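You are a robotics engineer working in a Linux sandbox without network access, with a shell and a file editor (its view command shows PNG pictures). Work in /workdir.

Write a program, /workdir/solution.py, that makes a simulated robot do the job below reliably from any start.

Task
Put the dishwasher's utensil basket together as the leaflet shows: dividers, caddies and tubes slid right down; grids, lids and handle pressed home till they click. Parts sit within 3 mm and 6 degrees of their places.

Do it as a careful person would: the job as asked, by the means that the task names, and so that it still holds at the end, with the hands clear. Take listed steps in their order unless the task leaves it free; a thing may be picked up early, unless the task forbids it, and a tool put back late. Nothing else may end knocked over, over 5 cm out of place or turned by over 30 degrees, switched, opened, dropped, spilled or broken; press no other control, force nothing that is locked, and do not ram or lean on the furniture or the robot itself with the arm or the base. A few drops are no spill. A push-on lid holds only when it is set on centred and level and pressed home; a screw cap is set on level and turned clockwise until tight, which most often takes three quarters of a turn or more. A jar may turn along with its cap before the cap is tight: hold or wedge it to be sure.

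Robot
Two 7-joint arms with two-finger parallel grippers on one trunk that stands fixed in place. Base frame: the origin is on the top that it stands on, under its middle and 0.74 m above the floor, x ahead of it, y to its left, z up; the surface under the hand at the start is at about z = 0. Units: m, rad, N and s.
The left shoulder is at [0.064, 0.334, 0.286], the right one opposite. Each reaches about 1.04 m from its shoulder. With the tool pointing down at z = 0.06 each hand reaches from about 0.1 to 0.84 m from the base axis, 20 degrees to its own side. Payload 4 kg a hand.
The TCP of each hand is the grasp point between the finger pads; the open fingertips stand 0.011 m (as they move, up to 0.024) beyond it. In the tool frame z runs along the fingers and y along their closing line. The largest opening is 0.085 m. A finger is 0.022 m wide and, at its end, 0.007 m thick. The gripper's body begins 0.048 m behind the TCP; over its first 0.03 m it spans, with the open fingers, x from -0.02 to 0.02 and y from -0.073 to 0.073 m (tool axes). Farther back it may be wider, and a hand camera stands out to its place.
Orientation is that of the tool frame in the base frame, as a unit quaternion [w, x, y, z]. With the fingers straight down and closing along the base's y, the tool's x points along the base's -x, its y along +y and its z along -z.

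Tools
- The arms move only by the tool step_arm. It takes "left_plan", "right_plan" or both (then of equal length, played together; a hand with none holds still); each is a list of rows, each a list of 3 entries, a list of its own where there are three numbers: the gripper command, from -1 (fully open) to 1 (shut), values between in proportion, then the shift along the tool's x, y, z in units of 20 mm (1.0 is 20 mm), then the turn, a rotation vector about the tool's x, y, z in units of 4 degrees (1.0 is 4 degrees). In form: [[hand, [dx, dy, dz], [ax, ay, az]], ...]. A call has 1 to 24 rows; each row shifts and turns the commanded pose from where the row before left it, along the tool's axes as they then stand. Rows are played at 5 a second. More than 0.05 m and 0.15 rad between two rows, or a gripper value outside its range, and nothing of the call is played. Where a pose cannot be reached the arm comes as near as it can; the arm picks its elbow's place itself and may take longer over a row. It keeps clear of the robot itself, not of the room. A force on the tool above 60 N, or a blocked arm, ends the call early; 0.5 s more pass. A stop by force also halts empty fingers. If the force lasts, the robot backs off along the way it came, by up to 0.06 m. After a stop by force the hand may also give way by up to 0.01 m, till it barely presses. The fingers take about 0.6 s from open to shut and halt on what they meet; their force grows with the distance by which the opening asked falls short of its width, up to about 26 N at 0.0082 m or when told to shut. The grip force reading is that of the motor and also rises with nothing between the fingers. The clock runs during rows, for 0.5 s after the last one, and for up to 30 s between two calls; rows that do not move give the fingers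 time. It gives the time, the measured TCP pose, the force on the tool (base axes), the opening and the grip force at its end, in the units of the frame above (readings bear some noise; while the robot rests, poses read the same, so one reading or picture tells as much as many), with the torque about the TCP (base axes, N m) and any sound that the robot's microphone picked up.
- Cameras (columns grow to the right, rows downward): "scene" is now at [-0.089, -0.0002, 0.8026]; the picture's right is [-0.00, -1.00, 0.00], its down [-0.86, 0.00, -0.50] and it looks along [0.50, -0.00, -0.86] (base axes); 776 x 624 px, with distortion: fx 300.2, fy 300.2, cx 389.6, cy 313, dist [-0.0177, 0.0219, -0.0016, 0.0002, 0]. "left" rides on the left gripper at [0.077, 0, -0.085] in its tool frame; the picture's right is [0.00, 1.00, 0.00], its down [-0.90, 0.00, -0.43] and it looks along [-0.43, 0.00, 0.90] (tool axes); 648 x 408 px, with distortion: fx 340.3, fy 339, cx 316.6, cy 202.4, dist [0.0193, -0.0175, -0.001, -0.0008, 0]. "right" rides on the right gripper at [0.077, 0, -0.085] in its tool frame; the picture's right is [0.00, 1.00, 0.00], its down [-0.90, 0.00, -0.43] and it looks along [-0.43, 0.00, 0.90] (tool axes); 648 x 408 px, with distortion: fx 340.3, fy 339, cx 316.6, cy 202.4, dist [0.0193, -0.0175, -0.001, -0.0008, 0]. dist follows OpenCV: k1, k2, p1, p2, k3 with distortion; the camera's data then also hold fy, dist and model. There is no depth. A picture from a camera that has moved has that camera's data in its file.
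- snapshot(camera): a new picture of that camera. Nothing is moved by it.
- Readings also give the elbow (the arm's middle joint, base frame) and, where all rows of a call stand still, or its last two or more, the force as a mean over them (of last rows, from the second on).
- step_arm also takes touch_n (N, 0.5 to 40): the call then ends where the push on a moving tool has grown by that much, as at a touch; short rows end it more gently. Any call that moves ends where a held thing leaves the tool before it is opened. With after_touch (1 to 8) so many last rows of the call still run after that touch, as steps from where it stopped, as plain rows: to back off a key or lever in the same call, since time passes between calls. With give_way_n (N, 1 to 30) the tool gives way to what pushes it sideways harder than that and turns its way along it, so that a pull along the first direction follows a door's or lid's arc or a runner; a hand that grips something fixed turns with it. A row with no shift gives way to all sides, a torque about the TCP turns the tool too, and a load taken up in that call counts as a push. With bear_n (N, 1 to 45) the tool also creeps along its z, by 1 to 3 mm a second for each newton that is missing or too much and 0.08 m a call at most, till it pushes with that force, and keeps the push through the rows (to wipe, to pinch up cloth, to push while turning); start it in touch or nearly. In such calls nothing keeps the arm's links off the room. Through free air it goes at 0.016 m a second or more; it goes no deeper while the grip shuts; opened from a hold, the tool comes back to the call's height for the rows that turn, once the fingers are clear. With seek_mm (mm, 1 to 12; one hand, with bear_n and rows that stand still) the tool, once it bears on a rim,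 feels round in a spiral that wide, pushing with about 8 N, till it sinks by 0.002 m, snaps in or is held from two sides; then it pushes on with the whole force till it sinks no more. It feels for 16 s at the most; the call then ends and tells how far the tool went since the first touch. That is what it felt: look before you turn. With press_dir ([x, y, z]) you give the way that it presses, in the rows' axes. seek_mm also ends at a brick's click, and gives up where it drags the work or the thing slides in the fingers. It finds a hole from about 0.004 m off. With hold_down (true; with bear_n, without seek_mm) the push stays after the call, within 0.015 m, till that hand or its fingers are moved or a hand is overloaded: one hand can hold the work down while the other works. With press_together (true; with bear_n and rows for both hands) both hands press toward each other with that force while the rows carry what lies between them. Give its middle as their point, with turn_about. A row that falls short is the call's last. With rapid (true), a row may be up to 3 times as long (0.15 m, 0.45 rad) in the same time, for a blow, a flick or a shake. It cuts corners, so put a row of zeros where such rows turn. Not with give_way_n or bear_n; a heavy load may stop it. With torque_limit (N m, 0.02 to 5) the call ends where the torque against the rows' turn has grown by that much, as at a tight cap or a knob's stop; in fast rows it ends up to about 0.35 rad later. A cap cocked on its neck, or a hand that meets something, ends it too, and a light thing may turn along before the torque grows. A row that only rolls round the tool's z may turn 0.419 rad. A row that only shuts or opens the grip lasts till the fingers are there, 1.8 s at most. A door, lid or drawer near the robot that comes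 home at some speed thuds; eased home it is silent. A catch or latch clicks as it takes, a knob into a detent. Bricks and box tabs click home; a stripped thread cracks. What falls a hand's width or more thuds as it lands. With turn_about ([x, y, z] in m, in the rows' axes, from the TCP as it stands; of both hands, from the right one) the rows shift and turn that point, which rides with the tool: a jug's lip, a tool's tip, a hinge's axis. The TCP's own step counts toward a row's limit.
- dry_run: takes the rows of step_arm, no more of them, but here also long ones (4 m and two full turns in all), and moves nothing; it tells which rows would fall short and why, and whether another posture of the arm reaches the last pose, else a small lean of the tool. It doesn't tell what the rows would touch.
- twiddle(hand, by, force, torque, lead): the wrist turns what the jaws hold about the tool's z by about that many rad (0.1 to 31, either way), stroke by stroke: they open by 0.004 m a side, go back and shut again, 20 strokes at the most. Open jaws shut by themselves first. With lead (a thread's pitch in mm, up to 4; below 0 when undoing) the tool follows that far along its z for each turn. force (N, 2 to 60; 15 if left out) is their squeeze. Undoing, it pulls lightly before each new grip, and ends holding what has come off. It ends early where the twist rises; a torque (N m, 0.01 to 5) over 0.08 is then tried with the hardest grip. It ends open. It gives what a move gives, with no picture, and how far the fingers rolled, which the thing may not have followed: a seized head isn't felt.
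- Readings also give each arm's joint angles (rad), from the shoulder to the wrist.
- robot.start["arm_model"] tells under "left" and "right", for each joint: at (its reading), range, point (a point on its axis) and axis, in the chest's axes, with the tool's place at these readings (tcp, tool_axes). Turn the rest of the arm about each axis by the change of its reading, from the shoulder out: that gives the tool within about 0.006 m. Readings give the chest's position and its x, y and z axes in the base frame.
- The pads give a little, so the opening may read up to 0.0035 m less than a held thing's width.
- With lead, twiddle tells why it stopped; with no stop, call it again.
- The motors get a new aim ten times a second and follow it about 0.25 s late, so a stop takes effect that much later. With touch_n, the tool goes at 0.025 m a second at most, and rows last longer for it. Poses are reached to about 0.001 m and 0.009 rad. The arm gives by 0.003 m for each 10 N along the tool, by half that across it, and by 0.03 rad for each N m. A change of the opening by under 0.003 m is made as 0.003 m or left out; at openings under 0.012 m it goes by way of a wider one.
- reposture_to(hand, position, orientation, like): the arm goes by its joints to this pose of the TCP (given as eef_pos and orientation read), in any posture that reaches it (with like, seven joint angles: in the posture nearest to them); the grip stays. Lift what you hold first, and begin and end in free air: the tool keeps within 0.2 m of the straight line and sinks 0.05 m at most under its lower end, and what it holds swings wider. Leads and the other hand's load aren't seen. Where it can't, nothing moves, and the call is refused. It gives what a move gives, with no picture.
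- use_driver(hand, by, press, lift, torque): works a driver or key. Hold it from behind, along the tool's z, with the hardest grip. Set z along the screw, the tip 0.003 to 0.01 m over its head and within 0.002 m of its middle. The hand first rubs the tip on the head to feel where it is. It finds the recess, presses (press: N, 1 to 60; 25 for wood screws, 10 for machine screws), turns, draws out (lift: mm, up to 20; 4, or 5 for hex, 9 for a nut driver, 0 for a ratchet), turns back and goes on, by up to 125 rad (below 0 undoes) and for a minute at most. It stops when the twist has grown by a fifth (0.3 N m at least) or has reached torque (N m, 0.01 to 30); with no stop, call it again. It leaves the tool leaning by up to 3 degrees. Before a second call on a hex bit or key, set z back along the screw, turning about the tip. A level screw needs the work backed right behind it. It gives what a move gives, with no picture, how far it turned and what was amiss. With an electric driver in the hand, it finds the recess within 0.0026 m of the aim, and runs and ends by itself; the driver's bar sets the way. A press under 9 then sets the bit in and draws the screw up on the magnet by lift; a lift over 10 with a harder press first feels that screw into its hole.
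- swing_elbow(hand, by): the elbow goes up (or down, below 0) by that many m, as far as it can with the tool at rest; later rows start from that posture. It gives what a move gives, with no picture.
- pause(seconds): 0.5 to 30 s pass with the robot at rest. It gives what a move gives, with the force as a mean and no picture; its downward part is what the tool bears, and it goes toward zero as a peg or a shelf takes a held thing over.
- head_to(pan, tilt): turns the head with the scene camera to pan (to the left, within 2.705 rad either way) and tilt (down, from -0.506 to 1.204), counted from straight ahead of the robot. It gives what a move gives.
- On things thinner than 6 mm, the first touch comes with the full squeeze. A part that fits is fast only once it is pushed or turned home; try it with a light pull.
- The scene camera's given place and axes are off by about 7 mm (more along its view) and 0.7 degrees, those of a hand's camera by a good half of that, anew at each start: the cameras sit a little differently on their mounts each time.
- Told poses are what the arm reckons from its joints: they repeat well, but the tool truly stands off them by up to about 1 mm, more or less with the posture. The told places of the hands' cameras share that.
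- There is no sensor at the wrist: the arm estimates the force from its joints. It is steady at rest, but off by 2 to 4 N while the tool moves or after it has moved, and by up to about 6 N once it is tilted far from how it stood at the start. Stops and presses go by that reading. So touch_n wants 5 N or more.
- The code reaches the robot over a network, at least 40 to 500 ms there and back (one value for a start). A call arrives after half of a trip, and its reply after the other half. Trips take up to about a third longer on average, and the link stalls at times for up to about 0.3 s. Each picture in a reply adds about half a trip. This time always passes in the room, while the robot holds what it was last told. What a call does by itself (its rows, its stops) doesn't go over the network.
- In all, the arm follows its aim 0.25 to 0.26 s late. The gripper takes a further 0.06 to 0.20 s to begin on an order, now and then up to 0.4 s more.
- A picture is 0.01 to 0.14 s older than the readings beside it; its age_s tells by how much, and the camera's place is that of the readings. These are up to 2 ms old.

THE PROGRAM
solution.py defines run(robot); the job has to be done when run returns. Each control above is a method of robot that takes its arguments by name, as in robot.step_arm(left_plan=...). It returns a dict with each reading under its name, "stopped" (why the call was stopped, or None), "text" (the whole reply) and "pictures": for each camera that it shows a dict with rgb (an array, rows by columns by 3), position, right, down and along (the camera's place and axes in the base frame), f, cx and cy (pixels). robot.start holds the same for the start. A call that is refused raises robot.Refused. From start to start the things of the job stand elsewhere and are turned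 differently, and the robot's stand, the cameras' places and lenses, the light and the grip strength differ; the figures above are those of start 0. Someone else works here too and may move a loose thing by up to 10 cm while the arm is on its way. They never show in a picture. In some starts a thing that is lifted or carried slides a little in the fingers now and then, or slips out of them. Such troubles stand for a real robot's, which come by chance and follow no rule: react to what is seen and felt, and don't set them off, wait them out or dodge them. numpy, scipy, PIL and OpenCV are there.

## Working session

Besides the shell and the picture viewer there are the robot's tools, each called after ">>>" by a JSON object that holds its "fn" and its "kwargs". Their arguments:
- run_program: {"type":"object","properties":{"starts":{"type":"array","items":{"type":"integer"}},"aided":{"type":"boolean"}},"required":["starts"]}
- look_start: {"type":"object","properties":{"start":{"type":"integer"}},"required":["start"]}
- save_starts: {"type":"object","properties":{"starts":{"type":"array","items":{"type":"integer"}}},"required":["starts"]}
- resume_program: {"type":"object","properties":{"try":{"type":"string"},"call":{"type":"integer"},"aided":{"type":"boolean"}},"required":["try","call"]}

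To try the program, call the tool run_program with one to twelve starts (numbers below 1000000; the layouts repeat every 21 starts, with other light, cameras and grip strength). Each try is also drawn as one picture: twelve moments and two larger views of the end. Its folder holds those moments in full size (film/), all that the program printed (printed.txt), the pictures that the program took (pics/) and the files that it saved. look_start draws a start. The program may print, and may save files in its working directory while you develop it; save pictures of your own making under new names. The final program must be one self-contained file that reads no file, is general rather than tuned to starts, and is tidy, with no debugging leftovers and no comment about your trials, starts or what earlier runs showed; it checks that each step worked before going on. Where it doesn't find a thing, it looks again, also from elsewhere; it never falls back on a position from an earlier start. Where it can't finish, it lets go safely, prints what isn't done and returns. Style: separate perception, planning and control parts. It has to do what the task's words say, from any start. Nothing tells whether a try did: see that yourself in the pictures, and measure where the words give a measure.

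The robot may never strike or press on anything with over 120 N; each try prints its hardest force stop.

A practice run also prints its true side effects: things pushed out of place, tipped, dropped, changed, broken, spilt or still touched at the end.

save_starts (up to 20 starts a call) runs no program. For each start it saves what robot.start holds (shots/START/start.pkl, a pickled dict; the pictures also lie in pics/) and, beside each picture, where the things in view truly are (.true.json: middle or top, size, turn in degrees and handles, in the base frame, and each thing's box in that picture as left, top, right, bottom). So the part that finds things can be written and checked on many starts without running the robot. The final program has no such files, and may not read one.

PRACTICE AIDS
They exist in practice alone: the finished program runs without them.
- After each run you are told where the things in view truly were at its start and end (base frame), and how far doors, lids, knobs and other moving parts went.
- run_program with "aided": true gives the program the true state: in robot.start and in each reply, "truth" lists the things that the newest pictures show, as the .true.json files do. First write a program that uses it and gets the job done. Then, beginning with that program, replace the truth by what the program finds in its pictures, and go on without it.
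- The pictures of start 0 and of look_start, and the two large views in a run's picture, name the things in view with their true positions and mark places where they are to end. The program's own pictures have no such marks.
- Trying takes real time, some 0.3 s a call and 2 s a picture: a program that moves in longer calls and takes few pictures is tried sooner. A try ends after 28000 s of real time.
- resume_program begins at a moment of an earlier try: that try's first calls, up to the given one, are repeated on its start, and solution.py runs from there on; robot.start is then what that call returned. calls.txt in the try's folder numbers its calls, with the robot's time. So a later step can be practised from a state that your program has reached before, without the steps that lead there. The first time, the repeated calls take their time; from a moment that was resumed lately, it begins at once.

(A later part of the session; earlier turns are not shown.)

```bash
cd /workdir/dev; cat src/d_finding.py; cat sh.py; cat y1.py
```

```text
from c_vision import *  #DEV


# ======================================================================
# Perception: finding things
# ======================================================================

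RESTING = (4 * MM, 4 * MM, 2 * MM, 0.03, 0.03, 0.08)
STANDING = (3 * MM, 3 * MM, 0.3 * MM, 0.0005, 0.0005, 0.02)
HANGING = (1 * MM, 1 * MM, 0.3 * MM, 0.003, 0.003, 0.02)
REGISTERED = (0.3 * MM,) * 3 + (0.001,) * 3
CALIBRATED = (0.6 * MM,) * 3 + (0.002,) * 3
UNCALIBRATED = (5 * MM,) * 3 + (0.006,) * 3
FAINT, LIKELY, SURE = 0.36, 0.45, 0.66      # qualities of a fit
CLEARLY = 0.06                              # a difference between two of them
STILL = (1.5 * MM, 1.5 * MM, 0.7 * MM, 0.01, 0.01, 0.03)
LYING = (2 * MM,) * 3 + (0.03,) * 3
BOX_FRAME = np.array([point for point in product(np.linspace(0, 1, 7), repeat=3) if np.isin(point, (0, 1)).sum() > 1])


def is_upright(body):
    return body.pose[2, 2] > np.cos(4 * DEG) and body.pose[2, 3] < 8 * MM


def spun(body, vector):
    """The body's pose, turned about its middle."""
    return frame(body.middle) @ turn(*vector) @ frame(-body.middle) @ body.pose


def corners_of(box):
    return np.array([[box[i, 0], box[j, 1], box[k, 2]] for i in (0, 1) for j in (0, 1) for k in (0, 1)])


def resting(shape, tilt=np.eye(4)):
    """The shape tilted and set on the table, its middle over the origin."""
    lowest = min(apply(tilt, corners_of(box))[:, 2].min() for box in shape.hull)
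    return shift(*-apply(tilt, shape.middle)[:2], -lowest) @ tilt


def silhouette(view, solids):
    """A mask of the pixels that these (pose, boxes) cover."""
    mask = np.zeros(view.size[::-1], np.uint8)
    for pose, boxes in solids:
        for box in boxes:
            points = apply(pose, box[0] + BOX_FRAME * (box[1] - box[0]))
            points = points[(points - view.pose[:3, 3]) @ view.pose[:3, 2] > 0.01]
            if len(points):
                cv2.fillConvexPoly(mask, cv2.convexHull((8 * view.project(points)).astype(np.int32)), 1, shift=3)
    return mask.astype(np.float32)


def unexplained(view, known):
    """A mask of the pixels that neither the robot nor a known thing covers."""
    solids = [(body.pose, body.shape.bounds[None]) for body in known if body.shape is not TRAY]
    return 1 - silhouette(view, [*solids, *view.blinds])


def overlap(views, body, others):
    """How well the body's silhouette matches the patch of its colour, 0 to 1."""
    both, either = 0.0, 1.0
    around = body.shape.bounds + np.array([[-12 * MM], [12 * MM]])
    for view in views:
        weight = silhouette(view, [(body.pose, [around])]) * unexplained(view, [o for o in others if o is not body])
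        mask, likeness = silhouette(view, [(body.pose, body.shape.hull)]), view.likeness(body.shape.colours)
        both += (weight * mask * likeness).sum()
        either += (weight * np.maximum(mask, likeness)).sum()
    return both / either


def proposals(views, shape, rest, known, area, count):
    """Places in the area (low and high corner) where the pictures have a patch like the shape."""
    step = np.clip(shape.radius / 8, 5 * MM, 15 * MM)
    xs, ys = (np.arange(low, high, step) for low, high in np.transpose(area))
    cells = np.stack(np.meshgrid(xs, ys, 0.0, indexing="ij"), -1)[:, :, 0]
    inside = apply(rest, shape.face_points)
    around = apply(rest, shape.outline + 3 * step * shape.normals[shape.main].sum(1))
    around = around[box_distance(apply(inverse(rest), around * (1, 1, 0) + UP * np.clip(
        around[:, 2:], inside[:, 2].min(), inside[:, 2].max())), shape.bounds[None]) > 2 * step]
    levels = np.unique(np.quantile(inside[:, 2], [0.15, 0.4, 0.65, 0.9]).round(2))
    volume = np.zeros((len(levels), *cells.shape[:2], 2), np.float32)
    for view in views:
        mask = unexplained(view, known)
        likeness = view.likeness(shape.colours) * (view.texture if shape.perforated else 1)
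        layers = cv2.GaussianBlur(np.dstack([likeness * mask, mask]), (0, 0), 2)
        for layer, level in zip(volume, levels):
            layer += sample(layers, view.project(cells + UP * level)) * view.covers(cells + UP * level)[..., None]
    volume = volume[..., 0] / (volume[..., 1] + 0.3)
    points = np.concatenate([inside, around])
    weights = np.r_[np.full(len(inside), 1 / len(inside)), np.full(len(around), -0.7 / len(around))]
    level_of = np.abs(points[:, 2:] - levels).argmin(1)
    half = int(np.hypot(*points.T[:2]).max() / step) + 2
    heat = np.zeros(cells.shape[:2], np.float32)
    for yaw in range(0, 360, 15):
        kernels = np.zeros((len(levels), 2 * half + 1, 2 * half + 1), np.float32)
        offsets = np.round(apply(turn(z=yaw * DEG), points)[:, :2] / step).astype(int) + half
        np.add.at(kernels, (level_of, *offsets.T), weights)
        heat = np.maximum(heat, sum(cv2.filter2D(layer, -1, kernel, borderType=cv2.BORDER_CONSTANT)
                                    for layer, kernel in zip(volume, kernels)))
    for _ in range(count):
        best = np.unravel_index(heat.argmax(), heat.shape)
        if heat[best] < 0.12:
            return
        HEAT[0] = heat[best]  #LOG
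        yield cells[best]
        heat[np.linalg.norm(cells - cells[best], axis=2) < 0.6 * shape.radius] = 0


def best_views(views, body, others, count):
    points = body.shape.face_points[thinned(np.arange(len(body.shape.face_points)), 300)]
    merits = [in_sight(view, body, points, others).mean() / view.pixel_size(body.middle) for view in views]
    return [views[k] for k in np.argsort(merits)[::-1][:count] if merits[k] > 0.25 * max(merits)]


def share_in_sight(views, body, others):
    """How much of what the best of the views could show of the body it does show."""
    points = body.shape.face_points[thinned(np.arange(len(body.shape.face_points)), 300)]
    eyes = [apply(inverse(body.pose), view.pose[:3, 3]) for view in views]
    facing = [(~hidden_by(body.shape.bars, eye, points, 0.4 * MM)).sum() for eye in eyes]
    return max(in_sight(view, body, points, others).sum() / (1 + most) for view, most in zip(views, facing))


def quality(views, body, others=()):
    """How well the pictures bear out the body's edges and colour, 0 to 1."""
    share, count = agreement(views, body, others)
    fills = [sample(view.likeness(body.shape.colours), view.project(places)[None])[0]
             for view in views for places in [face_places(view, body, others)] if len(places)]
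    if not fills:
        return 0.0
    return share * count / (count + 15) * min(1.0, np.concatenate(fills).mean() / (0.35 if body.shape is TUBE else 0.6))


def fit_alone(views, body, others, spread, view_spread, reaches=(3, 2, 1.5), about=None):
    """Fits one body and tells its quality; the cameras give way for this fit only."""
    poses = [view.pose for view in views]
    play = Play(frame(body.middle) if about is None else about, spread)
    fit(views, {body: play}, others, [view_spread] * len(views), reaches=reaches)
    merit = quality(views, body, others)
    for view, pose in zip(views, poses):
        view.pose = pose
    return merit


def locate(views, shape, poses, span, others, spread=RESTING, view_spread=CALIBRATED, keep=4, most_views=4):
    """The body that fits best within `span` of one of the poses, and its quality."""
    probe = Body(shape, poses[0])
    views = best_views(views, probe, others, most_views)
    if not views:
        return probe, 0.0
    step = max(span / 5, 2 * MM)
    shifts = lattice_of(step, span, span, 0)
    scores = search(views, probe, poses, shifts, step, others)
    tried, results = [], []
    for row in np.argsort(-scores.max(1)):
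        if len(tried) == keep or any(gap_between(poses[row], pose)[1] < 25 * DEG for pose in tried):
            continue
        tried.append(poses[row])
        body = Body(shape, frame(shifts[scores[row].argmax()]) @ poses[row])
        for fine in (step / 2, step / 4)[:1 + (step > 4 * MM)]:
            turned = [spun(body, (0, 0, k * min(fine / shape.radius, 5 * DEG))) for k in range(-2, 3)]
            near = lattice_of(fine, 3 * fine, 3 * fine, 0)
            fine_scores = search(views, body, turned, near, fine, others)
            best_turn, best_shift = np.unravel_index(fine_scores.argmax(), fine_scores.shape)
            body.pose = frame(near[best_shift]) @ turned[best_turn]
        results.append((body, fit_alone(views, body, others, spread, view_spread, (4, 3, 2, 1.5))))
    return max(results, key=lambda result: result[1] + overlap(views, result[0], others))


def check_turn(views, body, others, **options):
    """Tries the body at all turns about its own axis, since several of them look much alike."""
    poses = [body.pose @ turn(z=yaw * DEG) for yaw in range(0, 360, 10 if body.shape is TUBE else 90)]
    return locate(views, body.shape, poses, 6 * MM, others, most_views=5, **options)


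def stands_free(body, others):
    """Whether the body keeps out of the other things and out from under the leaflet."""
    def clashes(other):
        local = apply(inverse(other.pose), body.middle)
        if other.shape is body.shape is TRAY:
            return np.linalg.norm(local) < TRAY.radius
        if other.shape is LEAFLET:
            return local[0] > 0 and abs(local[1]) < 0.21
        inside = box_distance(local[None], other.shape.hull)[0] < 0
        amid = np.linalg.norm(local - other.shape.middle) < 12 * MM
        return (inside or amid) and TRAY not in (body.shape, other.shape)

    return not any(map(clashes, others))


def area_around(point, reach):
    return np.array([point[:2] - reach, point[:2] + reach])


def find(views, shape, known, area, count, tilt=np.eye(4), yaws=range(0, 360, 10), **options):
    """Up to `count` bodies of the shape that rest in the area and are not known yet."""
    rest, found, doubtful = shift(z=2 * MM * (shape is not BASKET)) @ resting(shape, tilt), [], []
    for place in proposals(views, shape, rest, known, area, 4 + 2 * count):
        poses = [frame(place) @ turn(z=yaw * DEG) @ rest for yaw in yaws]
        body, merit = locate(views, shape, poses, max(0.4 * shape.radius, 16 * MM), [*known, *found], **options)
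        if merit > 0.7 * LIKELY and shape in (CADDY, TUBE):
            body, merit = check_turn(views, body, [*known, *found], **options)
        LOG.append((shape.name, np.r_[place[:2], HEAT[0]], merit, body))  #LOG
        if merit > SURE and stands_free(body, [*known, *found]):
            found.append(body)
        elif merit > LIKELY:
            doubtful.append((merit, body))
        if len(found) == count:
            break
    for _, body in sorted(doubtful, key=lambda item: -item[0]):
        if len(found) < count and stands_free(body, [*known, *found]):
            found.append(body)
    return found


def follow(views, body, others, spread):
    """Where a body is now that has stayed about where it was, and the quality of that."""
    others, best = [other for other in others if other is not body], Body(body.shape, body.pose)
    merit = fit_alone(views, best, others, spread, CALIBRATED, (3, 3, 2, 1.5))
    for span, widest_turn in ((14 * MM, 12), (40 * MM, 30)):
        if merit < SURE:
            poses = [spun(body, (0, 0, yaw * DEG)) for yaw in np.linspace(-widest_turn, widest_turn, 9)]
            farther, farther_merit = locate(views, body.shape, poses, span, others, spread)
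            if farther_merit > merit + CLEARLY and stands_free(farther, others):
                best, merit = farther, farther_merit
    return best, merit


def calibrate(views, basket):
    """How a hand's camera really sits on its mount, from views of the basket; None if they disagree."""
    shifts = lattice_of(2 * MM, 18 * MM, 18 * MM, 14 * MM)
    seen = np.concatenate([shifts[search([view], basket, [basket.pose], shifts, 2 * MM)[0].argmax()]
                           for view in views])
    rows = np.vstack([np.hstack([np.eye(3)[:, :2], -view.pose[:3, :3]]) for view in views])
    weights = np.ones(len(seen))
    for _ in range(6):
        errors = np.linalg.lstsq(rows * weights[:, None], seen * weights, rcond=None)[0]
        weights = 1 / np.hypot(rows @ errors - seen, 1.5 * MM)
    trial = Body(BASKET, shift(*errors[:2]) @ basket.pose)
    for view in views:
        view.pose = view.told @ frame(errors[2:])
    rest = fit(views, {trial: Play(trial.pose, STANDING)}, view_spread=[REGISTERED] * len(views),
               mount_spread=(3 * MM,) * 3 + (0.01,) * 3, reaches=(3, 3, 2, 1.5, 1.5))
    if np.mean([agreement([view], trial)[0] for view in views]) < 0.62:
        return None
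    basket.pose = trial.pose
    return frame(errors[2:]) @ rest


def register(views, basket, others):
    """Moves the basket as the first view shows it, and the other cameras till they agree; tells how well they do."""
    shifts = lattice_of(1 * MM, 4 * MM, 4 * MM, 0)
    seen = [shifts[sum(search([view], basket, [basket.pose], shifts, 1 * MM, others, main_only)[0]
                       for main_only in (True, False)).argmax()] for view in views]
    basket.pose = frame(seen[0]) @ basket.pose
    for view, offset in zip(views, seen):
        view.pose = frame(seen[0] - offset) @ view.pose
    fit(views, {basket: Play(basket.pose, STANDING)}, others, work_spreads(views))
    return agreement(views, basket, others)[0]


def work_spreads(views):
    """How far the working hand's camera and the ones that look on may be off."""
    return [(0.4 * MM,) * 3 + (0.002,) * 3] + [(1 * MM,) * 3 + (0.004,) * 3] * (len(views) - 1)


def turn_basket_right(views, basket):
    """Puts the side with the tubes' channels where the views of the long walls show it."""
    def match(pose):
        offsets = []
        for view in views:
            edges = Edges(view, Body(BASKET, pose), most=4000)
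            x, y, z = BASKET.points[edges.index].T
            near_side = y * apply(inverse(pose), view.pose[:3, 3])[1] > 0
            at_channels = (np.abs(np.abs(x) - 52 * MM) < 15 * MM) & (np.abs(y) > 41 * MM) & (z < 62 * MM)
            offsets += list(edges.match(2.0)[near_side & at_channels])
        MATCH.append((np.nan_to_num(np.exp(-np.square(offsets) / 0.8)).mean(), len(offsets)))  #LOG
        return np.nan_to_num(np.exp(-np.square(offsets) / 0.8)).sum() / (len(offsets) + 1)

    views = [view for view in views if abs(unit(view.pose[:3, 3] - basket.middle) @ basket.pose[:3, 1]) > 0.38]
    basket.pose = max(basket.pose, basket.pose @ turn(z=np.pi), key=match)


def see_in_hand(views, part, held, others):
    """Finds how the part lies between the pads, where it may have slid or turned; tells the quality."""
    tool, rest = views[0].tool, [other for other in others if other is not part]

    def fitted(pose, doubt=CLEARLY):
        trial = Body(part.shape, pose)
        merit = fit_alone(views, trial, rest, in_hand_spread(part), CALIBRATED, (3, 3, 2), tool)
        return merit + agreement(views, trial, rest, True)[0] - doubt, merit, trial.pose

    def searched(pose, angles, step, span):
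        trial = Body(part.shape, pose)
< truncated lines 293-407 >
...reshape(-1, 3)).as_matrix()
            tried_axes = turns @ np.repeat(axes, brood, axis=0)
            scores = self.scores(tried_middles, tried_axes, 2 + 4 * step).reshape(size, brood)
            best = rows * brood + scores.argmax(1)
            middles, axes = tried_middles[best], tried_axes[best]
        order = np.argsort(-scores.max(1))
        return [frame(middles[k], axes[k]) @ frame(-self.shape.middle) for k in order], scores.max()

    def support(self, body, others):
        """The mean evidence at the places where the views should show the body."""
        places = [face_places(view, body, others) for view in self.views]
        values = [sample(image, view.project(seen)[None])[0]
                  for view, image, seen in zip(self.views, self.maps, places) if len(seen)]
        return np.concatenate(values).mean() if values else 0.0

    def rule_out(self, body):
        for view, image in zip(self.views, self.maps):
            covered = cv2.dilate(silhouette(view, [(body.pose, body.shape.bounds[None])]), np.ones((9, 9)))
            image[(covered > 0) & (image > 0)] = 0


def look_alikes(shape):
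    """Turns after which the shape has much the same silhouette."""
    if shape is TUBE:
        upside_down = shift(z=shape.bounds[1, 2]) @ turn(x=np.pi)
        return [way @ turn(z=yaw * DEG) for way in (np.eye(4), upside_down) for yaw in range(0, 360, 45)]
    sides = shape.bounds[1] - shape.bounds[0]
    turns = [axes for axes in Rotation.create_group("O").as_matrix().round()
             if np.abs(np.log(np.abs(axes) @ sides / sides)).max() < 0.25 and (shape is CADDY or axes[:, 0].sum() > 0)]
    return [frame(shape.middle, axes) @ frame(-shape.middle) for axes in turns]


def distinct(shape, poses):
    """The poses in which the shape fills another space than in any before them."""
    seen = []
    for pose in poses:
        corners = apply(pose, corners_of(shape.bounds))
        if all(np.linalg.norm(corners[:, None] - other, axis=2).min(1).mean() > 0.25 * shape.radius for other in seen):
            seen.append(corners)
            yield pose


def find_seated(views, shape, home, others):
    """The body that has fallen into its seat by itself, in a list; an empty one if none has."""
    body = Body(shape, home)
    seeing = best_views(views, body, others, 4)
    merit = fit_alone(seeing, body, others, LYING, CALIBRATED) if seeing else 0.0
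    note("  seated?", shape.name, round(merit, 2), off_truth(body))  #LOG
    return [body] if merit > (FAINT if shape is DIVIDER else LIKELY + 0.13) and stands_free(body, others) else []


def fit_tumbled(views, shape, pose, others, steps):
    """Fits a body whose pose is known only roughly, first by its outline; gives it with its merit."""
    body = Body(shape, pose)
    for step in steps:
        poses = [spun(body, vector * step / shape.radius) for vector in (np.zeros(3), *np.eye(3), *-np.eye(3))]
        shifts = lattice_of(step, 2 * step, 2 * step, 2 * step)
        scores = search(views, body, poses, shifts, step, others)
        best_pose, best_shift = np.unravel_index(scores.argmax(), scores.shape)
        body.pose = frame(shifts[best_shift]) @ poses[best_pose]
    fit(views, {body: Play(frame(body.middle), ADRIFT)}, others, reaches=(6, 4, 3), main_only=True)
    return body, fit_alone(views, body, others, LYING, CALIBRATED)


def clearance(body, others):
    """How far the body is from the table or the nearest thing; below zero if it would reach into it."""
    lowest = apply(body.pose, body.shape.outline)[:, 2].min()
    return min(lowest, *(separation(body.pose, body.shape.hull, other.pose, other.shape.hull) for other in others))


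def best_fit(views, shape, guesses, others):
    """The body that fits best near one of the first few guesses at its pose, and its merit."""
    def worth(result):
        return result[1] + overlap(views, result[0], others) - 0.15 * (clearance(result[0], others) < -4 * MM)

    results, turns = [], look_alikes(shape)
    for pose in islice(distinct(shape, guesses), 3):
        for ways, steps in ((turns, (3, 1.5)), (turns[:4], (7, 7, 5, 5, 3, 3, 2, 1.5))):
            results += [fit_tumbled(views, shape, pose @ way, others, np.array(steps) * MM) for way in ways]
            RESULTS[:] = results  #LOG
            body, merit = max(results, key=worth)
            if merit > SURE:
                return body, merit
    return body, merit


def find_tumbled(views, shape, known, area, tries):
    """Bodies of the shape that may lie in the area and are not known yet, one by one with their merits."""
    swarm = Swarm(views, shape, known, area)
    for _ in range(tries):
        guesses, score = swarm.settle()
        seeing = best_views(views, Body(shape, guesses[0]), known, 4)
        if score < 0.08 or not seeing:
            return
        body, merit = best_fit(seeing, shape, guesses, known)
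        support, gap = swarm.support(body, known), clearance(body, known)
        LOG.append((support, guesses, list(RESULTS)))  #LOG
        note("  tumbled", shape.name, round(score, 2), round(support, 2), round(merit, 2), np.round(body.middle, 3), round(np.degrees(np.arccos(body.pose[2, 2]))), round(gap / MM), off_truth(body))  #LOG
        is_new = all(np.linalg.norm(body.middle - piece.middle) > 8 * MM for piece in seated_pieces(known))
        may_be = is_new and gap > -5 * MM and (support > 0.12 if merit > SURE else support > 0.25 and gap < 8 * MM)
        swarm.rule_out(body if may_be and merit > LIKELY else Body(shape, guesses[0]))
        if merit > FAINT and (may_be or is_new and support > 0.45):
            yield body, merit if may_be else FAINT


# ======================================================================
# Perception: a divider by its holes, where its colour doesn't set it off
# ======================================================================

HOLE_PLACES = np.array(list(product([0.0], *(np.mean(spans, axis=1) for spans in DIVIDER_HOLES.values()))))
HOLE_PITCH = np.ptp(HOLE_PLACES[[0, len(DIVIDER_HOLES["z"]) + 1]], axis=0)


def hole_grids(view):
    """Sets of dark patches in rows and columns: their numbers along both, and their rays."""
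    _, _, stats, centres = cv2.connectedComponentsWithStats((view.hollows > 0.45).astype(np.uint8), connectivity=4)
    small = (stats[:, cv2.CC_STAT_AREA] > 4) & (stats[:, cv2.CC_STAT_AREA] < 250)
    centres, sizes = centres[small], np.log(stats[small, cv2.CC_STAT_AREA])
    tree, taken, cells = cKDTree(centres), np.zeros(len(centres), bool), lattice_of(1, 8, 8)
    terms = np.column_stack([np.ones(len(cells)), cells, cells ** 2, cells.prod(1)])
    for seed, centre in enumerate(centres if len(centres) > 8 else ()):
        first, *steps = centres[tree.query(centre, 9)[1][1:]] - centre
        second = next((step for step in steps if abs(unit(step) @ unit(first)) < 0.8), None)
        if taken[seed] or second is None or np.linalg.norm(second) > 30:
            continue
        expected, matched = centre + cells @ (first, second), ~cells.any(1)
        for _ in range(10):
            misses, nearest = tree.query(expected)
            adjoining = np.abs(cells[:, None] - cells[matched]).sum(2).min(1) < 2
            alike = np.abs(sizes[nearest] - sizes[seed]) < 0.9
            matched = adjoining & alike & (misses < 0.15 * np.linalg.norm(first) + 0.6)
            if matched.sum() < 4:
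                break
            normal = terms[matched].T @ terms[matched] + np.diag([1e-6] * 3 + [10] * 3)
            expected = terms @ np.linalg.solve(normal, terms[matched].T @ centres[nearest[matched]])
        if matched.sum() > 8 and taken[nearest[matched]].mean() < 0.7:
            taken[nearest[matched]] = True
            yield cells[matched], view.rays(centres[nearest[matched]])


def through_known_holes(view, rays, known):
    """The share of the rays that pass through a hole in the first known plate they meet."""
    def distances(body, boxes):
        camera = inverse(body.pose) @ view.pose
        enter, leave = ray_spans(camera[:3, 3], unit(rays) @ camera[:3, :3].T, boxes)
        return np.where(enter < leave, enter, 9.0).min(1)

    plates, bars = np.min([(distances(body, body.shape.hull), distances(body, body.shape.bars))
                           for body in known if body.shape.perforated], axis=0)
    return (bars > plates + 3 * MM).mean()


def hole_planes(views, view, cells, rays):
    """Where the holes would lie if they were a divider's: how well the other views agree, a frame, the holes in it."""
    for shear, order in product((0, 1, -1), (1, -1)):
        numbers = (cells + np.outer(cells[:, 1], (shear, 0)))[:, ::order]
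        spots = np.column_stack([np.zeros(len(cells)), numbers - np.median(numbers, axis=0).round()]) * HOLE_PITCH
        _, turns, places, _ = cv2.solvePnPGeneric(spots, rays[:, :2].copy(), np.eye(3), None, flags=cv2.SOLVEPNP_IPPE)
        for vector, place in zip(turns, places):
            plane = view.pose @ frame(place.ravel(), rotation(vector))
            shifts = np.outer(np.linspace(-0.06, 0.06, 25), plane[:3, 3] - view.pose[:3, 3])
            scores = np.zeros(len(shifts))
            for other in [other for other in views if other is not view]:
                on_holes, on_bars = (sample(other.hollows, other.project(apply(plane, points) + shifts[:, None]))
                                     for points in (spots, spots + HOLE_PITCH / 2))
                scores += np.maximum(0, (on_holes - on_bars).sum(1)) / (len(spots) + 20)
            yield scores.max(), frame(shifts[scores.argmax()]) @ plane, spots


def fit_on_holes(views, plane, spots, others):
    """The divider that fits best with its holes at these spots of the plane, and its quality."""
    places = [way @ frame(-hole) for way in (np.eye(4), turn(x=np.pi)) for hole in HOLE_PLACES]
    places = [place for place in places if (cKDTree(apply(place, HOLE_PLACES)).query(spots)[0] < 1 * MM).mean() > 0.8
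              and clearance(Body(DIVIDER, plane @ place), others) > -10 * MM]
    body = Body(DIVIDER, plane @ places[0] if places else plane)
    views = places and best_views(views, body, others, 4)
    if not views:
        return body, 0.0
    scores = search(views, body, [plane @ place for place in places], lattice_of(*[2 * MM] * 4), 2 * MM, others)
    place = places[scores.max(1).argmax()]
    body.pose = plane @ place
    fit_alone(views, body, others, (3 * MM,) * 3 + (0.08,) * 3, CALIBRATED)
    body = max((Body(DIVIDER, body.pose @ inverse(place) @ other_place) for other_place in places),
               key=lambda trial: quality(views, trial, others) + agreement(views, trial, others, True)[0]
               + min(0.0, clearance(trial, others)) / (30 * MM))
    return body, fit_alone(views, body, others, LYING, CALIBRATED)


def find_by_holes(views, known, area, count):
    """Up to `count` dividers in the area that are not known yet."""
    guesses = [guess for view in views for cells, rays in hole_grids(view)
               if through_known_holes(view, rays, known) < 0.8 for guess in hole_planes(views, view, cells, rays)]
    low, high, found = (*area[0], -8 * MM), (*area[1], 0.17), []
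    guesses = [guess for guess in guesses if np.all((low < guess[1][:3, 3]) & (guess[1][:3, 3] < high))]
    for _, plane, spots in sorted(guesses, key=lambda guess: -guess[0])[:10]:
        others = [*known, *found]
        if len(found) < count and stands_free(Body(DIVIDER, plane @ frame(-DIVIDER.middle)), others):
            body, merit = fit_on_holes(views, plane, spots, others)
            if merit > LIKELY: note("  by holes", round(merit, 2), np.round(body.middle, 3), round(clearance(body, others) / MM), off_truth(body))  #LOG
            if merit > SURE and clearance(body, others) > -4 * MM and stands_free(body, others):
                found.append(body)
    return found
LOG=[];RESULTS=[];HEAT=[0];MATCH=[];note=off_truth=lambda *a: None  #LOG
"""helpers for the run shots"""
from dv import *
from h_ways import *
import glob
BYNAME={s.name:s for s in (BASKET,DIVIDER,HANDLE,CADDY,TUBE,SPOON_GRID,FORK_GRID,LID,TRAY,LEAFLET)}
KIN={}
def loadrun(run,st):
    d=pickle.load(open(f'/workdir/runs/{run:03d}_start{st}/shots.pkl','rb'))
    for k in ('left','right'): KIN[k]=Kinematics(d['model'][k],shift(z=0.2857))
    return d['shots']
def view_of(s,mount=None):
    s=dict(s); s['rgb']=cv2.imdecode(s['rgb'],1)
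    v=View(s,s['mount'] if mount is None else mount); v.tool=s['tool']; v.blinds.append((s['tool'],finger_boxes(s['opening'])))
    for k,q in s['joints'].items():
        v.blinds+=KIN[k].links(np.array(q))+[(frame(KIN[k].shoulder*(1,1,0)),block(46,46,(0,335))[None])]
        if k!=s['cam']: v.blinds.append((KIN[k].forward(np.array(q))[0],hand_boxes(s['openings'][k])))
    return v
def world_of(s): return [Body(BYNAME[n],p.copy()) for n,p in s['world']]
def save(ims,name='/tmp/o.png',cols=2):
    h=max(i.shape[0] for i in ims); w=max(i.shape[1] for i in ims)
    rows=-(-len(ims)//cols); out=np.zeros((rows*h,min(cols,len(ims))*w,3),np.uint8)
    for k,i in enumerate(ims): out[k//cols*h:k//cols*h+i.shape[0],k%cols*w:k%cols*w+i.shape[1]]=i
    Image.fromarray(out).save(name)
if __name__=='__main__':
    sh=loadrun(int(sys.argv[1]),int(sys.argv[2])); ims=[]
    for k in eval(sys.argv[3]):
        im=np.ascontiguousarray(cv2.imdecode(sh[k]['rgb'],1)[::-1,::-1]); cv2.putText(im,f"p{k} {sh[k]['cam']} {sh[k]['t']:.0f}s",(5,20),0,0.6,(255,0,0),2); ims.append(im)
    save(ims,cols=int(sys.argv[4]) if len(sys.argv)>4 else 2)
from mock import *
from v2 import full_world
np.set_printoptions(precision=2,suppress=True)
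def setup(run,st,k):
    sh=loadrun(run,st); s=sh[k]
    w,sp,pl=mock(s); w2=full_world(s); w.__dict__.update(w2.__dict__)
    return sh,w,sp,pl
def blockers(sp,arm,j,extra=0):
    obs=sp.obstacles(arm); out=[]
    for i,s in enumerate(arm_solids(arm,j)):
        for k,o in enumerate(obs+[base_solid(arm),arm_solids(arm,j)[0]]*(i>1)):
            if s.meets(o,extra): out.append(f'solid {i} obstacle {k}/{len(obs)} at {np.round((o.low+o.high)/2,2)} sep {s.gap(o)*1e3:.1f}')
    return out
if __name__=='__main__':
  for st,k in ((17,275),(18,95),(19,125)):
    sh,w,sp,pl=setup(21,st,k)
    t=time.time(); pick,spot,poses=pl.pouring(); arm=pick.arm; print(st,'basket',w.basket.middle,heading(w.basket.pose)/DEG,arm.name,spot,time.time()-t)
    o=sp.other(arm); o.joints=o.kinematics.solve(park_pose(o))
    goal=sp.raised(arm,w.basket.pose@pick.grip.backed()); j=arm.kinematics.solve(goal)
    print(' goal',goal[:3,3],goal[:3,2],j,j is not None and blockers(sp,arm,j), 'from',arm.joints)
    print(' route',sp.route(arm,goal))
    arm.load,arm.grip,arm.opening=w.basket,pick.grip,0.003
    arm.joints=arm.kinematics.solve(sp.raised(arm,w.basket.pose@pick.grip.pose)); print(' lifted',arm.joints)
    goal=sp.raised(arm,poses[0]@pick.grip.pose); j=arm.kinematics.solve(goal)
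    print(' goal',goal[:3,3],goal[:3,2],j,j is not None and blockers(sp,arm,j)); print(' route',sp.route(arm,goal))
```

```bash
cd /workdir/dev; cat src/j_scout.py src/l_job.py
```

```text
from i_arm import *  #DEV


# ======================================================================
# Control: finding out where things are
# ======================================================================

WORK_AREA = np.array([[0.0, -0.62], [0.6, 0.8]])
SURVEY = {"left": ((0.62, -90), (0.40, -90), (0.18, -90), (0.36, 90)),
          "right": ((-0.46, 90), (-0.24, 90), (-0.02, 90), (-0.15, -90))}
PARTS = (CADDY, TUBE, SPOON_GRID, FORK_GRID, LID, DIVIDER, HANDLE)


class Scout:
    def __init__(self, world, space, pilot):
        self.world, self.space, self.pilot = world, space, pilot
        self.azimuth = 0.0

    def sweep(self, x):
        """Pictures of the whole table, by hand."""
        views = {}
        for arm in self.space.arms:
            self.pilot.make_way_for(arm)
            arm.set_fingers(WIDEST)
            poses = [shift(x, y, 0.32) @ turn(z=yaw * DEG) @ DOWN for y, yaw in SURVEY[arm.name]]
            views[arm] = [self.pilot.picture_from(arm, pose) for pose in poses
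                          if self.space.reachable(arm, pose, self.space.obstacles(arm))]
        return views

    def first_look(self):
        for x in (0.34, 0.42, 0.28):
            views = self.sweep(x)
            found = find(sum(views.values(), []), BASKET, [], WORK_AREA, 1, spread=STANDING, view_spread=UNCALIBRATED)
            if found:
                break
        else:
            raise Trouble("the basket is nowhere to be seen")
        self.world.basket, self.world.things = found[0], found
        close = [view for arm in self.space.arms[::-1] for view in self.calibrate_camera(arm, views[arm])]
        turn_basket_right(close, self.world.basket)
        note("basket", MATCH)  #LOG
        self.take_stock(sum(views.values(), close), WORK_AREA)
        self.space.unknown = []

    def calibrate_camera(self, arm, earlier):
        """Finds the error of the camera's mount from views of the basket, and gives those views."""
        self.pilot.make_way_for(arm)
        basket = self.world.basket
        front = heading(basket.pose) + np.pi / 2 * np.sign(np.sin(heading(basket.pose)))
        for farther in (0, 0.03, 0.06):
            poses = [self.space.viewpoint(arm, basket.middle, front + turned * DEG, elevation * DEG, distance + farther)
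                     for turned, elevation, distance in ((0, 48, 0.33), (90, 58, 0.3), (180, 82, 0.27), (270, 58, 0.3))]
            views = self.pictures_from(arm, [pose for pose in poses if pose is not None])
            mount = calibrate(views, basket) if len(views) > 2 else None
            note("mount", arm.name, len(views), mount is not None and tw(np.eye(4), mount))  #LOG
            if mount is not None:
                arm.mount = mount
                for view in earlier:
                    view.pose = view.told @ mount
                return views
        raise Trouble(f"the {arm.name} camera doesn't make out the basket")

    def views_of(self, point, distance=0.33):
        """Pictures of a place from four sides, which are not the same as last time."""
        self.azimuth += 35 * DEG
        sides = [(self.azimuth + turned * DEG, elevation * DEG) for elevation in (62, 78)
                 for turned in (0, 180, 90, 270, 45, 225, 135, 315)]
        plans = {}
        for arm in [arm for arm in self.space.arms if not arm.load]:
            obstacles = self.space.obstacles(arm, parked=True)
            poses = (look_pose(arm, point, *side, distance) for side in sides)
            plans[arm] = list(islice((pose for pose in poses if self.space.reachable(arm, pose, obstacles)), 4))
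        arm = max(plans, key=lambda arm: len(plans[arm]) - abs(np.linalg.norm(point - arm.kinematics.shoulder) - 0.5))
        if not plans[arm]:
            raise Trouble("no camera gets near enough to the place")
        self.pilot.make_way_for(arm)
        arm.set_fingers(WIDEST)
        return self.pictures_from(arm, plans[arm])

    def pictures_from(self, arm, poses):
        by_wrist_roll = sorted(poses, key=lambda pose: arm.kinematics.solve(pose)[6])
        return [self.pilot.picture_from(arm, pose) for pose in by_wrist_roll]

    def take_stock(self, views, area):
        """Adds the things that stand in the area and are not known yet."""
        things = self.world.things
        if self.world.missing(LEAFLET):
            things += find(views, LEAFLET, things, area + ((0.3, 0), (0.2, 0)), 1, LEAFLET_LEAN, range(-40, 41, 5))
        for shape in (*PARTS[:4], TRAY, *PARTS[4:]):
            trays = self.world.loose(TRAY) if HANDLING.get(shape, COVER).plate else []
            for where in [*(area_around(tray.middle, 0.16) for tray in trays), area]:
                if self.world.missing(shape):
                    things += find(views, shape, things, where, self.world.missing(shape))
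        note_world(self.world)  #LOG

    def recheck(self, views):
        """Follows the known things that these views show; forgets those that are gone or have to be found anew."""
        world = self.world
        held = [arm.load for arm in self.space.arms]
        if world.basket not in held and agreement(views, world.basket, world.things)[1] > 300:
            self.follow_basket(views)
        for body in [body for shape in (*PARTS, TRAY) for body in world.loose(shape) if body not in held]:
            seeing = best_views(views, body, world.things, 3)
            if seeing and share_in_sight(seeing, body, world.things) > 0.6:
                seen, merit = follow(seeing, body, world.things, STILL if is_upright(body) else LYING)
                note("  recheck", body.shape.name, round(merit, 2), tw(body.pose, seen.pose))  #LOG
                if merit > (LIKELY if is_upright(body) else SURE):
                    body.pose = seen.pose
                elif body.shape is not TRAY:
                    world.things.remove(body)

    def follow_basket(self, views):
        world, basket = self.world, self.world.basket
        world.put(basket, levelled(basket.pose))
        others = [body for body in world.things if body not in world.assembly]
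        body, merit = follow(views, basket, others, STANDING)
        if merit < SURE:
            poses = [basket.pose @ turn(z=yaw * DEG) for yaw in range(-45, 46, 5)]
            farther, farther_merit = locate(views, basket.shape, poses, 0.11, others, spread=STANDING)
            if farther_merit > merit + CLEARLY:
                body, merit = farther, farther_merit
        note("  follow basket", round(merit, 2), tw(basket.pose, body.pose), off_truth(body))  #LOG
        if merit > LIKELY:
            world.put(basket, body.pose)

    def add_missing(self, views, area):
        """Looks for the parts that are not accounted for, however they may lie."""
        world = self.world
        if world.missing(DIVIDER):
            world.things += find_by_holes(views, world.things, area, world.missing(DIVIDER))
        for seat in world.next_seats():
            if world.missing(seat.shape):
                world.things += find_seated(views, seat.shape, world.host(seat).pose @ seat.pose, world.things)
        for shape in PARTS:
            if world.missing(shape):
                self.add_tumbled(views, shape, area)
        note_world(self.world)  #LOG

    def add_tumbled(self, views, shape, area):
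        """Adds the fallen parts of this shape that the views show; a faint one gets a closer look first."""
        world = self.world
        for body, merit in find_tumbled(views, shape, world.things, area, world.missing(shape) + 3):
            if merit < LIKELY + 0.1:
                with suppress(Trouble):
                    closer, spot = self.views_of(body.middle, 0.24), area_around(body.middle, 0.07)
                    results = find_tumbled(closer, shape, world.things, spot, 2)
                    body, merit = next((result for result in results if result[1] > LIKELY), (None, 0.0))
            if merit > LIKELY:
                world.things.append(body)
            if not world.missing(shape):
                break

    def look_around(self, place):
        """Brings what is known about a place up to date."""
        place = np.clip(place[:2], *WORK_AREA)
        views = self.views_of(np.array([*place, 0.03]))
        self.recheck(views)
        self.add_missing(views, np.clip(area_around(place, 0.2), *(WORK_AREA + ((-0.05,), (0.05,)))))

    def search_table(self, x):
        views = sum(self.sweep(x).values(), [])
        self.recheck(views)
        self.add_missing(views, WORK_AREA)
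        self.take_stock(views, WORK_AREA)
from k_fitter import *  #DEV


# ======================================================================
# The job
# ======================================================================

PATIENCE = 40       # looks, moves and tries that may go by without a part being seated


class GivenUp(Exception):
    pass


class Job:
    def __init__(self, robot):
        readings = dict(robot.start)
        self.arms = [Arm(robot, readings, name) for name in ("left", "right")]
        self.world = World()
        self.space = Space(self.world, self.arms)
        self.planner = Planner(self.world, self.space)
        self.pilot = Pilot(self.space)
        self.scout = Scout(self.world, self.space, self.pilot)
        self.handler = Handler(self.world, self.space, self.pilot)
        self.fitter = Fitter(self.world, self.space, self.pilot, self.handler)
        self.doubtful_place = None      # where to look before going on
        self.basket_place = None        # where the basket stood before it was lifted
        self.searches, self.slides, self.tippings = 0, 0, 0

    def run(self):
        try:
            self.scout.first_look()
            while self.world.next_seats():
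                self.fill_one_seat()
        except Exception as reason:
            print("Stopped:", reason)
            note(traceback.format_exc())  #LOG
        self.finish()

    def fill_one_seat(self):
        seats = self.world.next_seats()
        self.searches, self.planner.failed = 0, []
        for _ in range(PATIENCE):
            try:
                self.advance(self.world.next_seats())
            except Trouble as trouble:
                note("TROUBLE", trouble)  #LOG
                self.doubtful_place = self.doubtful_place if trouble.place is None else trouble.place
                if isinstance(trouble, Slipped) and trouble.body is not self.world.basket:
                    self.world.things.remove(trouble.body)
            if any(seat.part for seat in seats):
                return
        raise GivenUp(f"a {seats[0].shape.name} could not be put in")

    def advance(self, seats):
        """Does the next thing that is needed to fill one of the seats."""
        world, shape = self.world, seats[0].shape
        if self.doubtful_place is not None:
            return self.look_again()
        holder = next((arm for arm in self.arms if arm.load), None)
        if holder:
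            return self.pass_on(holder, seats)
        parts = world.loose(shape)
        for seat, part in product(seats, parts):
            home = world.host(seat).pose @ seat.pose
            if world.lodges_in(seat, part) and (seat.clicked or not self.planner.failures_at(home)):
                with self.remembering(home):
                    return self.press_home(seat, part)
        if world.missing(shape) and (self.searches < 3 or not parts):
            return self.search(shape)
        strays = list(filter(world.is_astray, parts))
        if not strays:
            self.make_room()
        pick = self.planner.best_pick(strays or parts, seats)
        if strays and shape in POURED_PARTS and (pick is None or len(self.planner.failed) > 1):
            return self.tip_out()
        if pick is None:
            return self.free_up(max(strays or parts, key=lambda part: part.middle[2]))
        note_pick(pick)  #LOG
        with self.remembering(pick.part.pose @ pick.grip.pose):
            self.handler.pick(pick)
        return self.pass_on(pick.arm, seats)

    def look_again(self):
        place, self.doubtful_place = self.doubtful_place, None
        self.scout.look_around(place)

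    @contextmanager
    def remembering(self, pose):
        """Notes a failure against this pose, so that another way is tried next."""
        try:
            yield
        except Slipped:
            raise
        except Trouble:
            self.planner.failed.append(pose)
            raise

    def pass_on(self, arm, seats):
        """Takes the held part to a seat, or to where it can be gripped better."""
        part = arm.load
        placing = part.shape is seats[0].shape and self.planner.onward(arm, part, arm.grip, seats)
        note_placing(placing)  #LOG
        if not placing:
            return self.lay_down(arm)
        if placing.seat:
            with self.remembering(self.world.host(placing.seat).pose @ placing.goal @ arm.grip.pose):
                return self.fitter.mount(arm, placing)
        arm.grip = replace(arm.grip, changes=arm.grip.changes + 1)
        with self.remembering(placing.goal @ arm.grip.pose):
            return self.handler.hand_over(arm, placing) if placing.taking else self.handler.set_down(arm, placing.goal)

    def lay_down(self, arm):
        if arm.load is self.world.basket:
            goal = self.planner.basket_return(arm, self.basket_place)
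            note("basket back", tw(self.basket_place, goal))  #LOG
        else:
            goal = self.planner.laying(arm, arm.load, arm.grip)
        if goal is None:
            raise GivenUp(f"there is no room to lay the {arm.load.shape.name} down")
        with self.remembering(goal @ arm.grip.pose):
            self.handler.set_down(arm, goal)
        self.doubtful_place = goal[:3, 3]

    def free_up(self, part):
        """Where no hand gets at a part: slides the basket away from it, or else drags it into the open."""
        if any(self.make_room([Solid(part.pose, part.shape.bounds, room * MM)]) for room in (80, 45)):
            self.doubtful_place = part.middle
            return
        plan = self.planner.dragging(part)
        if not plan:
            self.planner.failed = []
            self.world.things.remove(part)
            raise Trouble(f"no hand gets at the {part.shape.name}", part.middle)
        pick, move = plan
        note("drag", pick.arm.name, np.round(part.middle, 3), np.round(move, 3), round(pick.cost, 1))  #LOG
        self.planner.forget_failures_near(part.middle + move)
        self.planner.failed.append(part.pose @ pick.grip.pose)
        self.doubtful_place = part.middle + move / 2
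        self.handler.drag(pick, move)

    def press_home(self, seat, part):
        pick = cheapest(self.planner.picks(part, seating_grips(part.shape)))
        if pick is None:
            raise Trouble(f"no hand gets at the {part.shape.name} to press it home")
        self.fitter.press_home(pick, seat)
        self.fitter.confirm(self.scout.views_of(part.middle), seat, part)

    def search(self, shape):
        """Looks for a part around the basket and over the whole table; it may be hidden in the basket or behind it."""
        world, self.searches = self.world, self.searches + 1
        if self.searches > 7:
            raise GivenUp(f"a {shape.name} is nowhere to be seen")
        if self.searches % 2:
            self.scout.look_around(world.basket.middle)
            if world.missing(shape):
                self.scout.search_table(0.32 + 0.02 * self.searches)
        elif shape in POURED_PARTS:
            self.tip_out()
        else:
            self.make_room([Solid(leaflet.pose, LEAFLET.hull, 0.11) for leaflet in world.loose(LEAFLET)])

    def tip_out(self):
        """Pours what lies loose in the basket onto the table."""
        world, self.tippings = self.world, self.tippings + 1
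        if self.tippings > 6:
            raise GivenUp("tipping the basket out doesn't help")
        for seat in [seat for seat in world.seats if seat.part and seat.shape is DIVIDER]:
            self.lay_aside(world.vacate(seat))
        strays = [part for shape in PARTS for part in world.loose(shape) if world.is_astray(part)]
        plan = self.planner.pouring()
        note("tip out", plan and (plan[0].arm.name, plan[1], np.round(plan[0].grip.pose[:3, 3] / MM)))  #LOG
        if plan is None:
            raise GivenUp("the basket can't be tipped out")
        (pick, spot, tools), self.basket_place = plan, world.basket.pose
        with self.remembering(pick.part.pose @ pick.grip.pose):
            self.handler.pick(pick)
        world.things = [body for body in world.things if body not in strays]
        self.doubtful_place = (spot + self.basket_place[:3, 3]) / 2
        with self.remembering(tools[0]):
            self.handler.pour(pick.arm, tools)
        self.planner.failed = []

    def lay_aside(self, divider):
        """Takes a divider from its slot to the table if a hand gets at it, lest it fall out on another part."""
        pick = cheapest(self.planner.picks(divider, seating_grips(DIVIDER)))
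        if pick:
            note_pick(pick)  #LOG
            with suppress(Trouble):
                self.handler.draw_out(pick)
            if pick.arm.load:
                self.lay_down(pick.arm)
                self.look_again()

    def make_room(self, in_the_way=()):
        """Slides the basket aside if it is too near other things or these solids; tells whether it did."""
        plan = self.slides < 6 and self.planner.basket_slide(list(in_the_way))
        if plan:
            pick, goal = plan
            self.slides += 1
            note("slide basket", pick.arm.name, tw(self.world.basket.pose, goal))  #LOG
            with self.remembering(pick.part.pose @ pick.grip.pose):
                self.handler.slide_basket(pick, goal)
        return bool(plan)

    def finish(self):
        """Lets go of whatever is held, takes the hands clear and tells what is left to do."""
        for arm, release in product(self.arms, (self.lay_down, self.handler.set_down_below)):
            with suppress(Exception):
                if arm.load:
                    release(arm)
        for arm in self.arms:
            with suppress(Exception):
                self.pilot.make_way_for(arm)
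        left = [seat.shape.name for seat in self.world.seats if not seat.part]
        print("Not done: " + ", ".join(left) if left else "The basket is put together.")


def run(robot):
    Job(robot).run()
```

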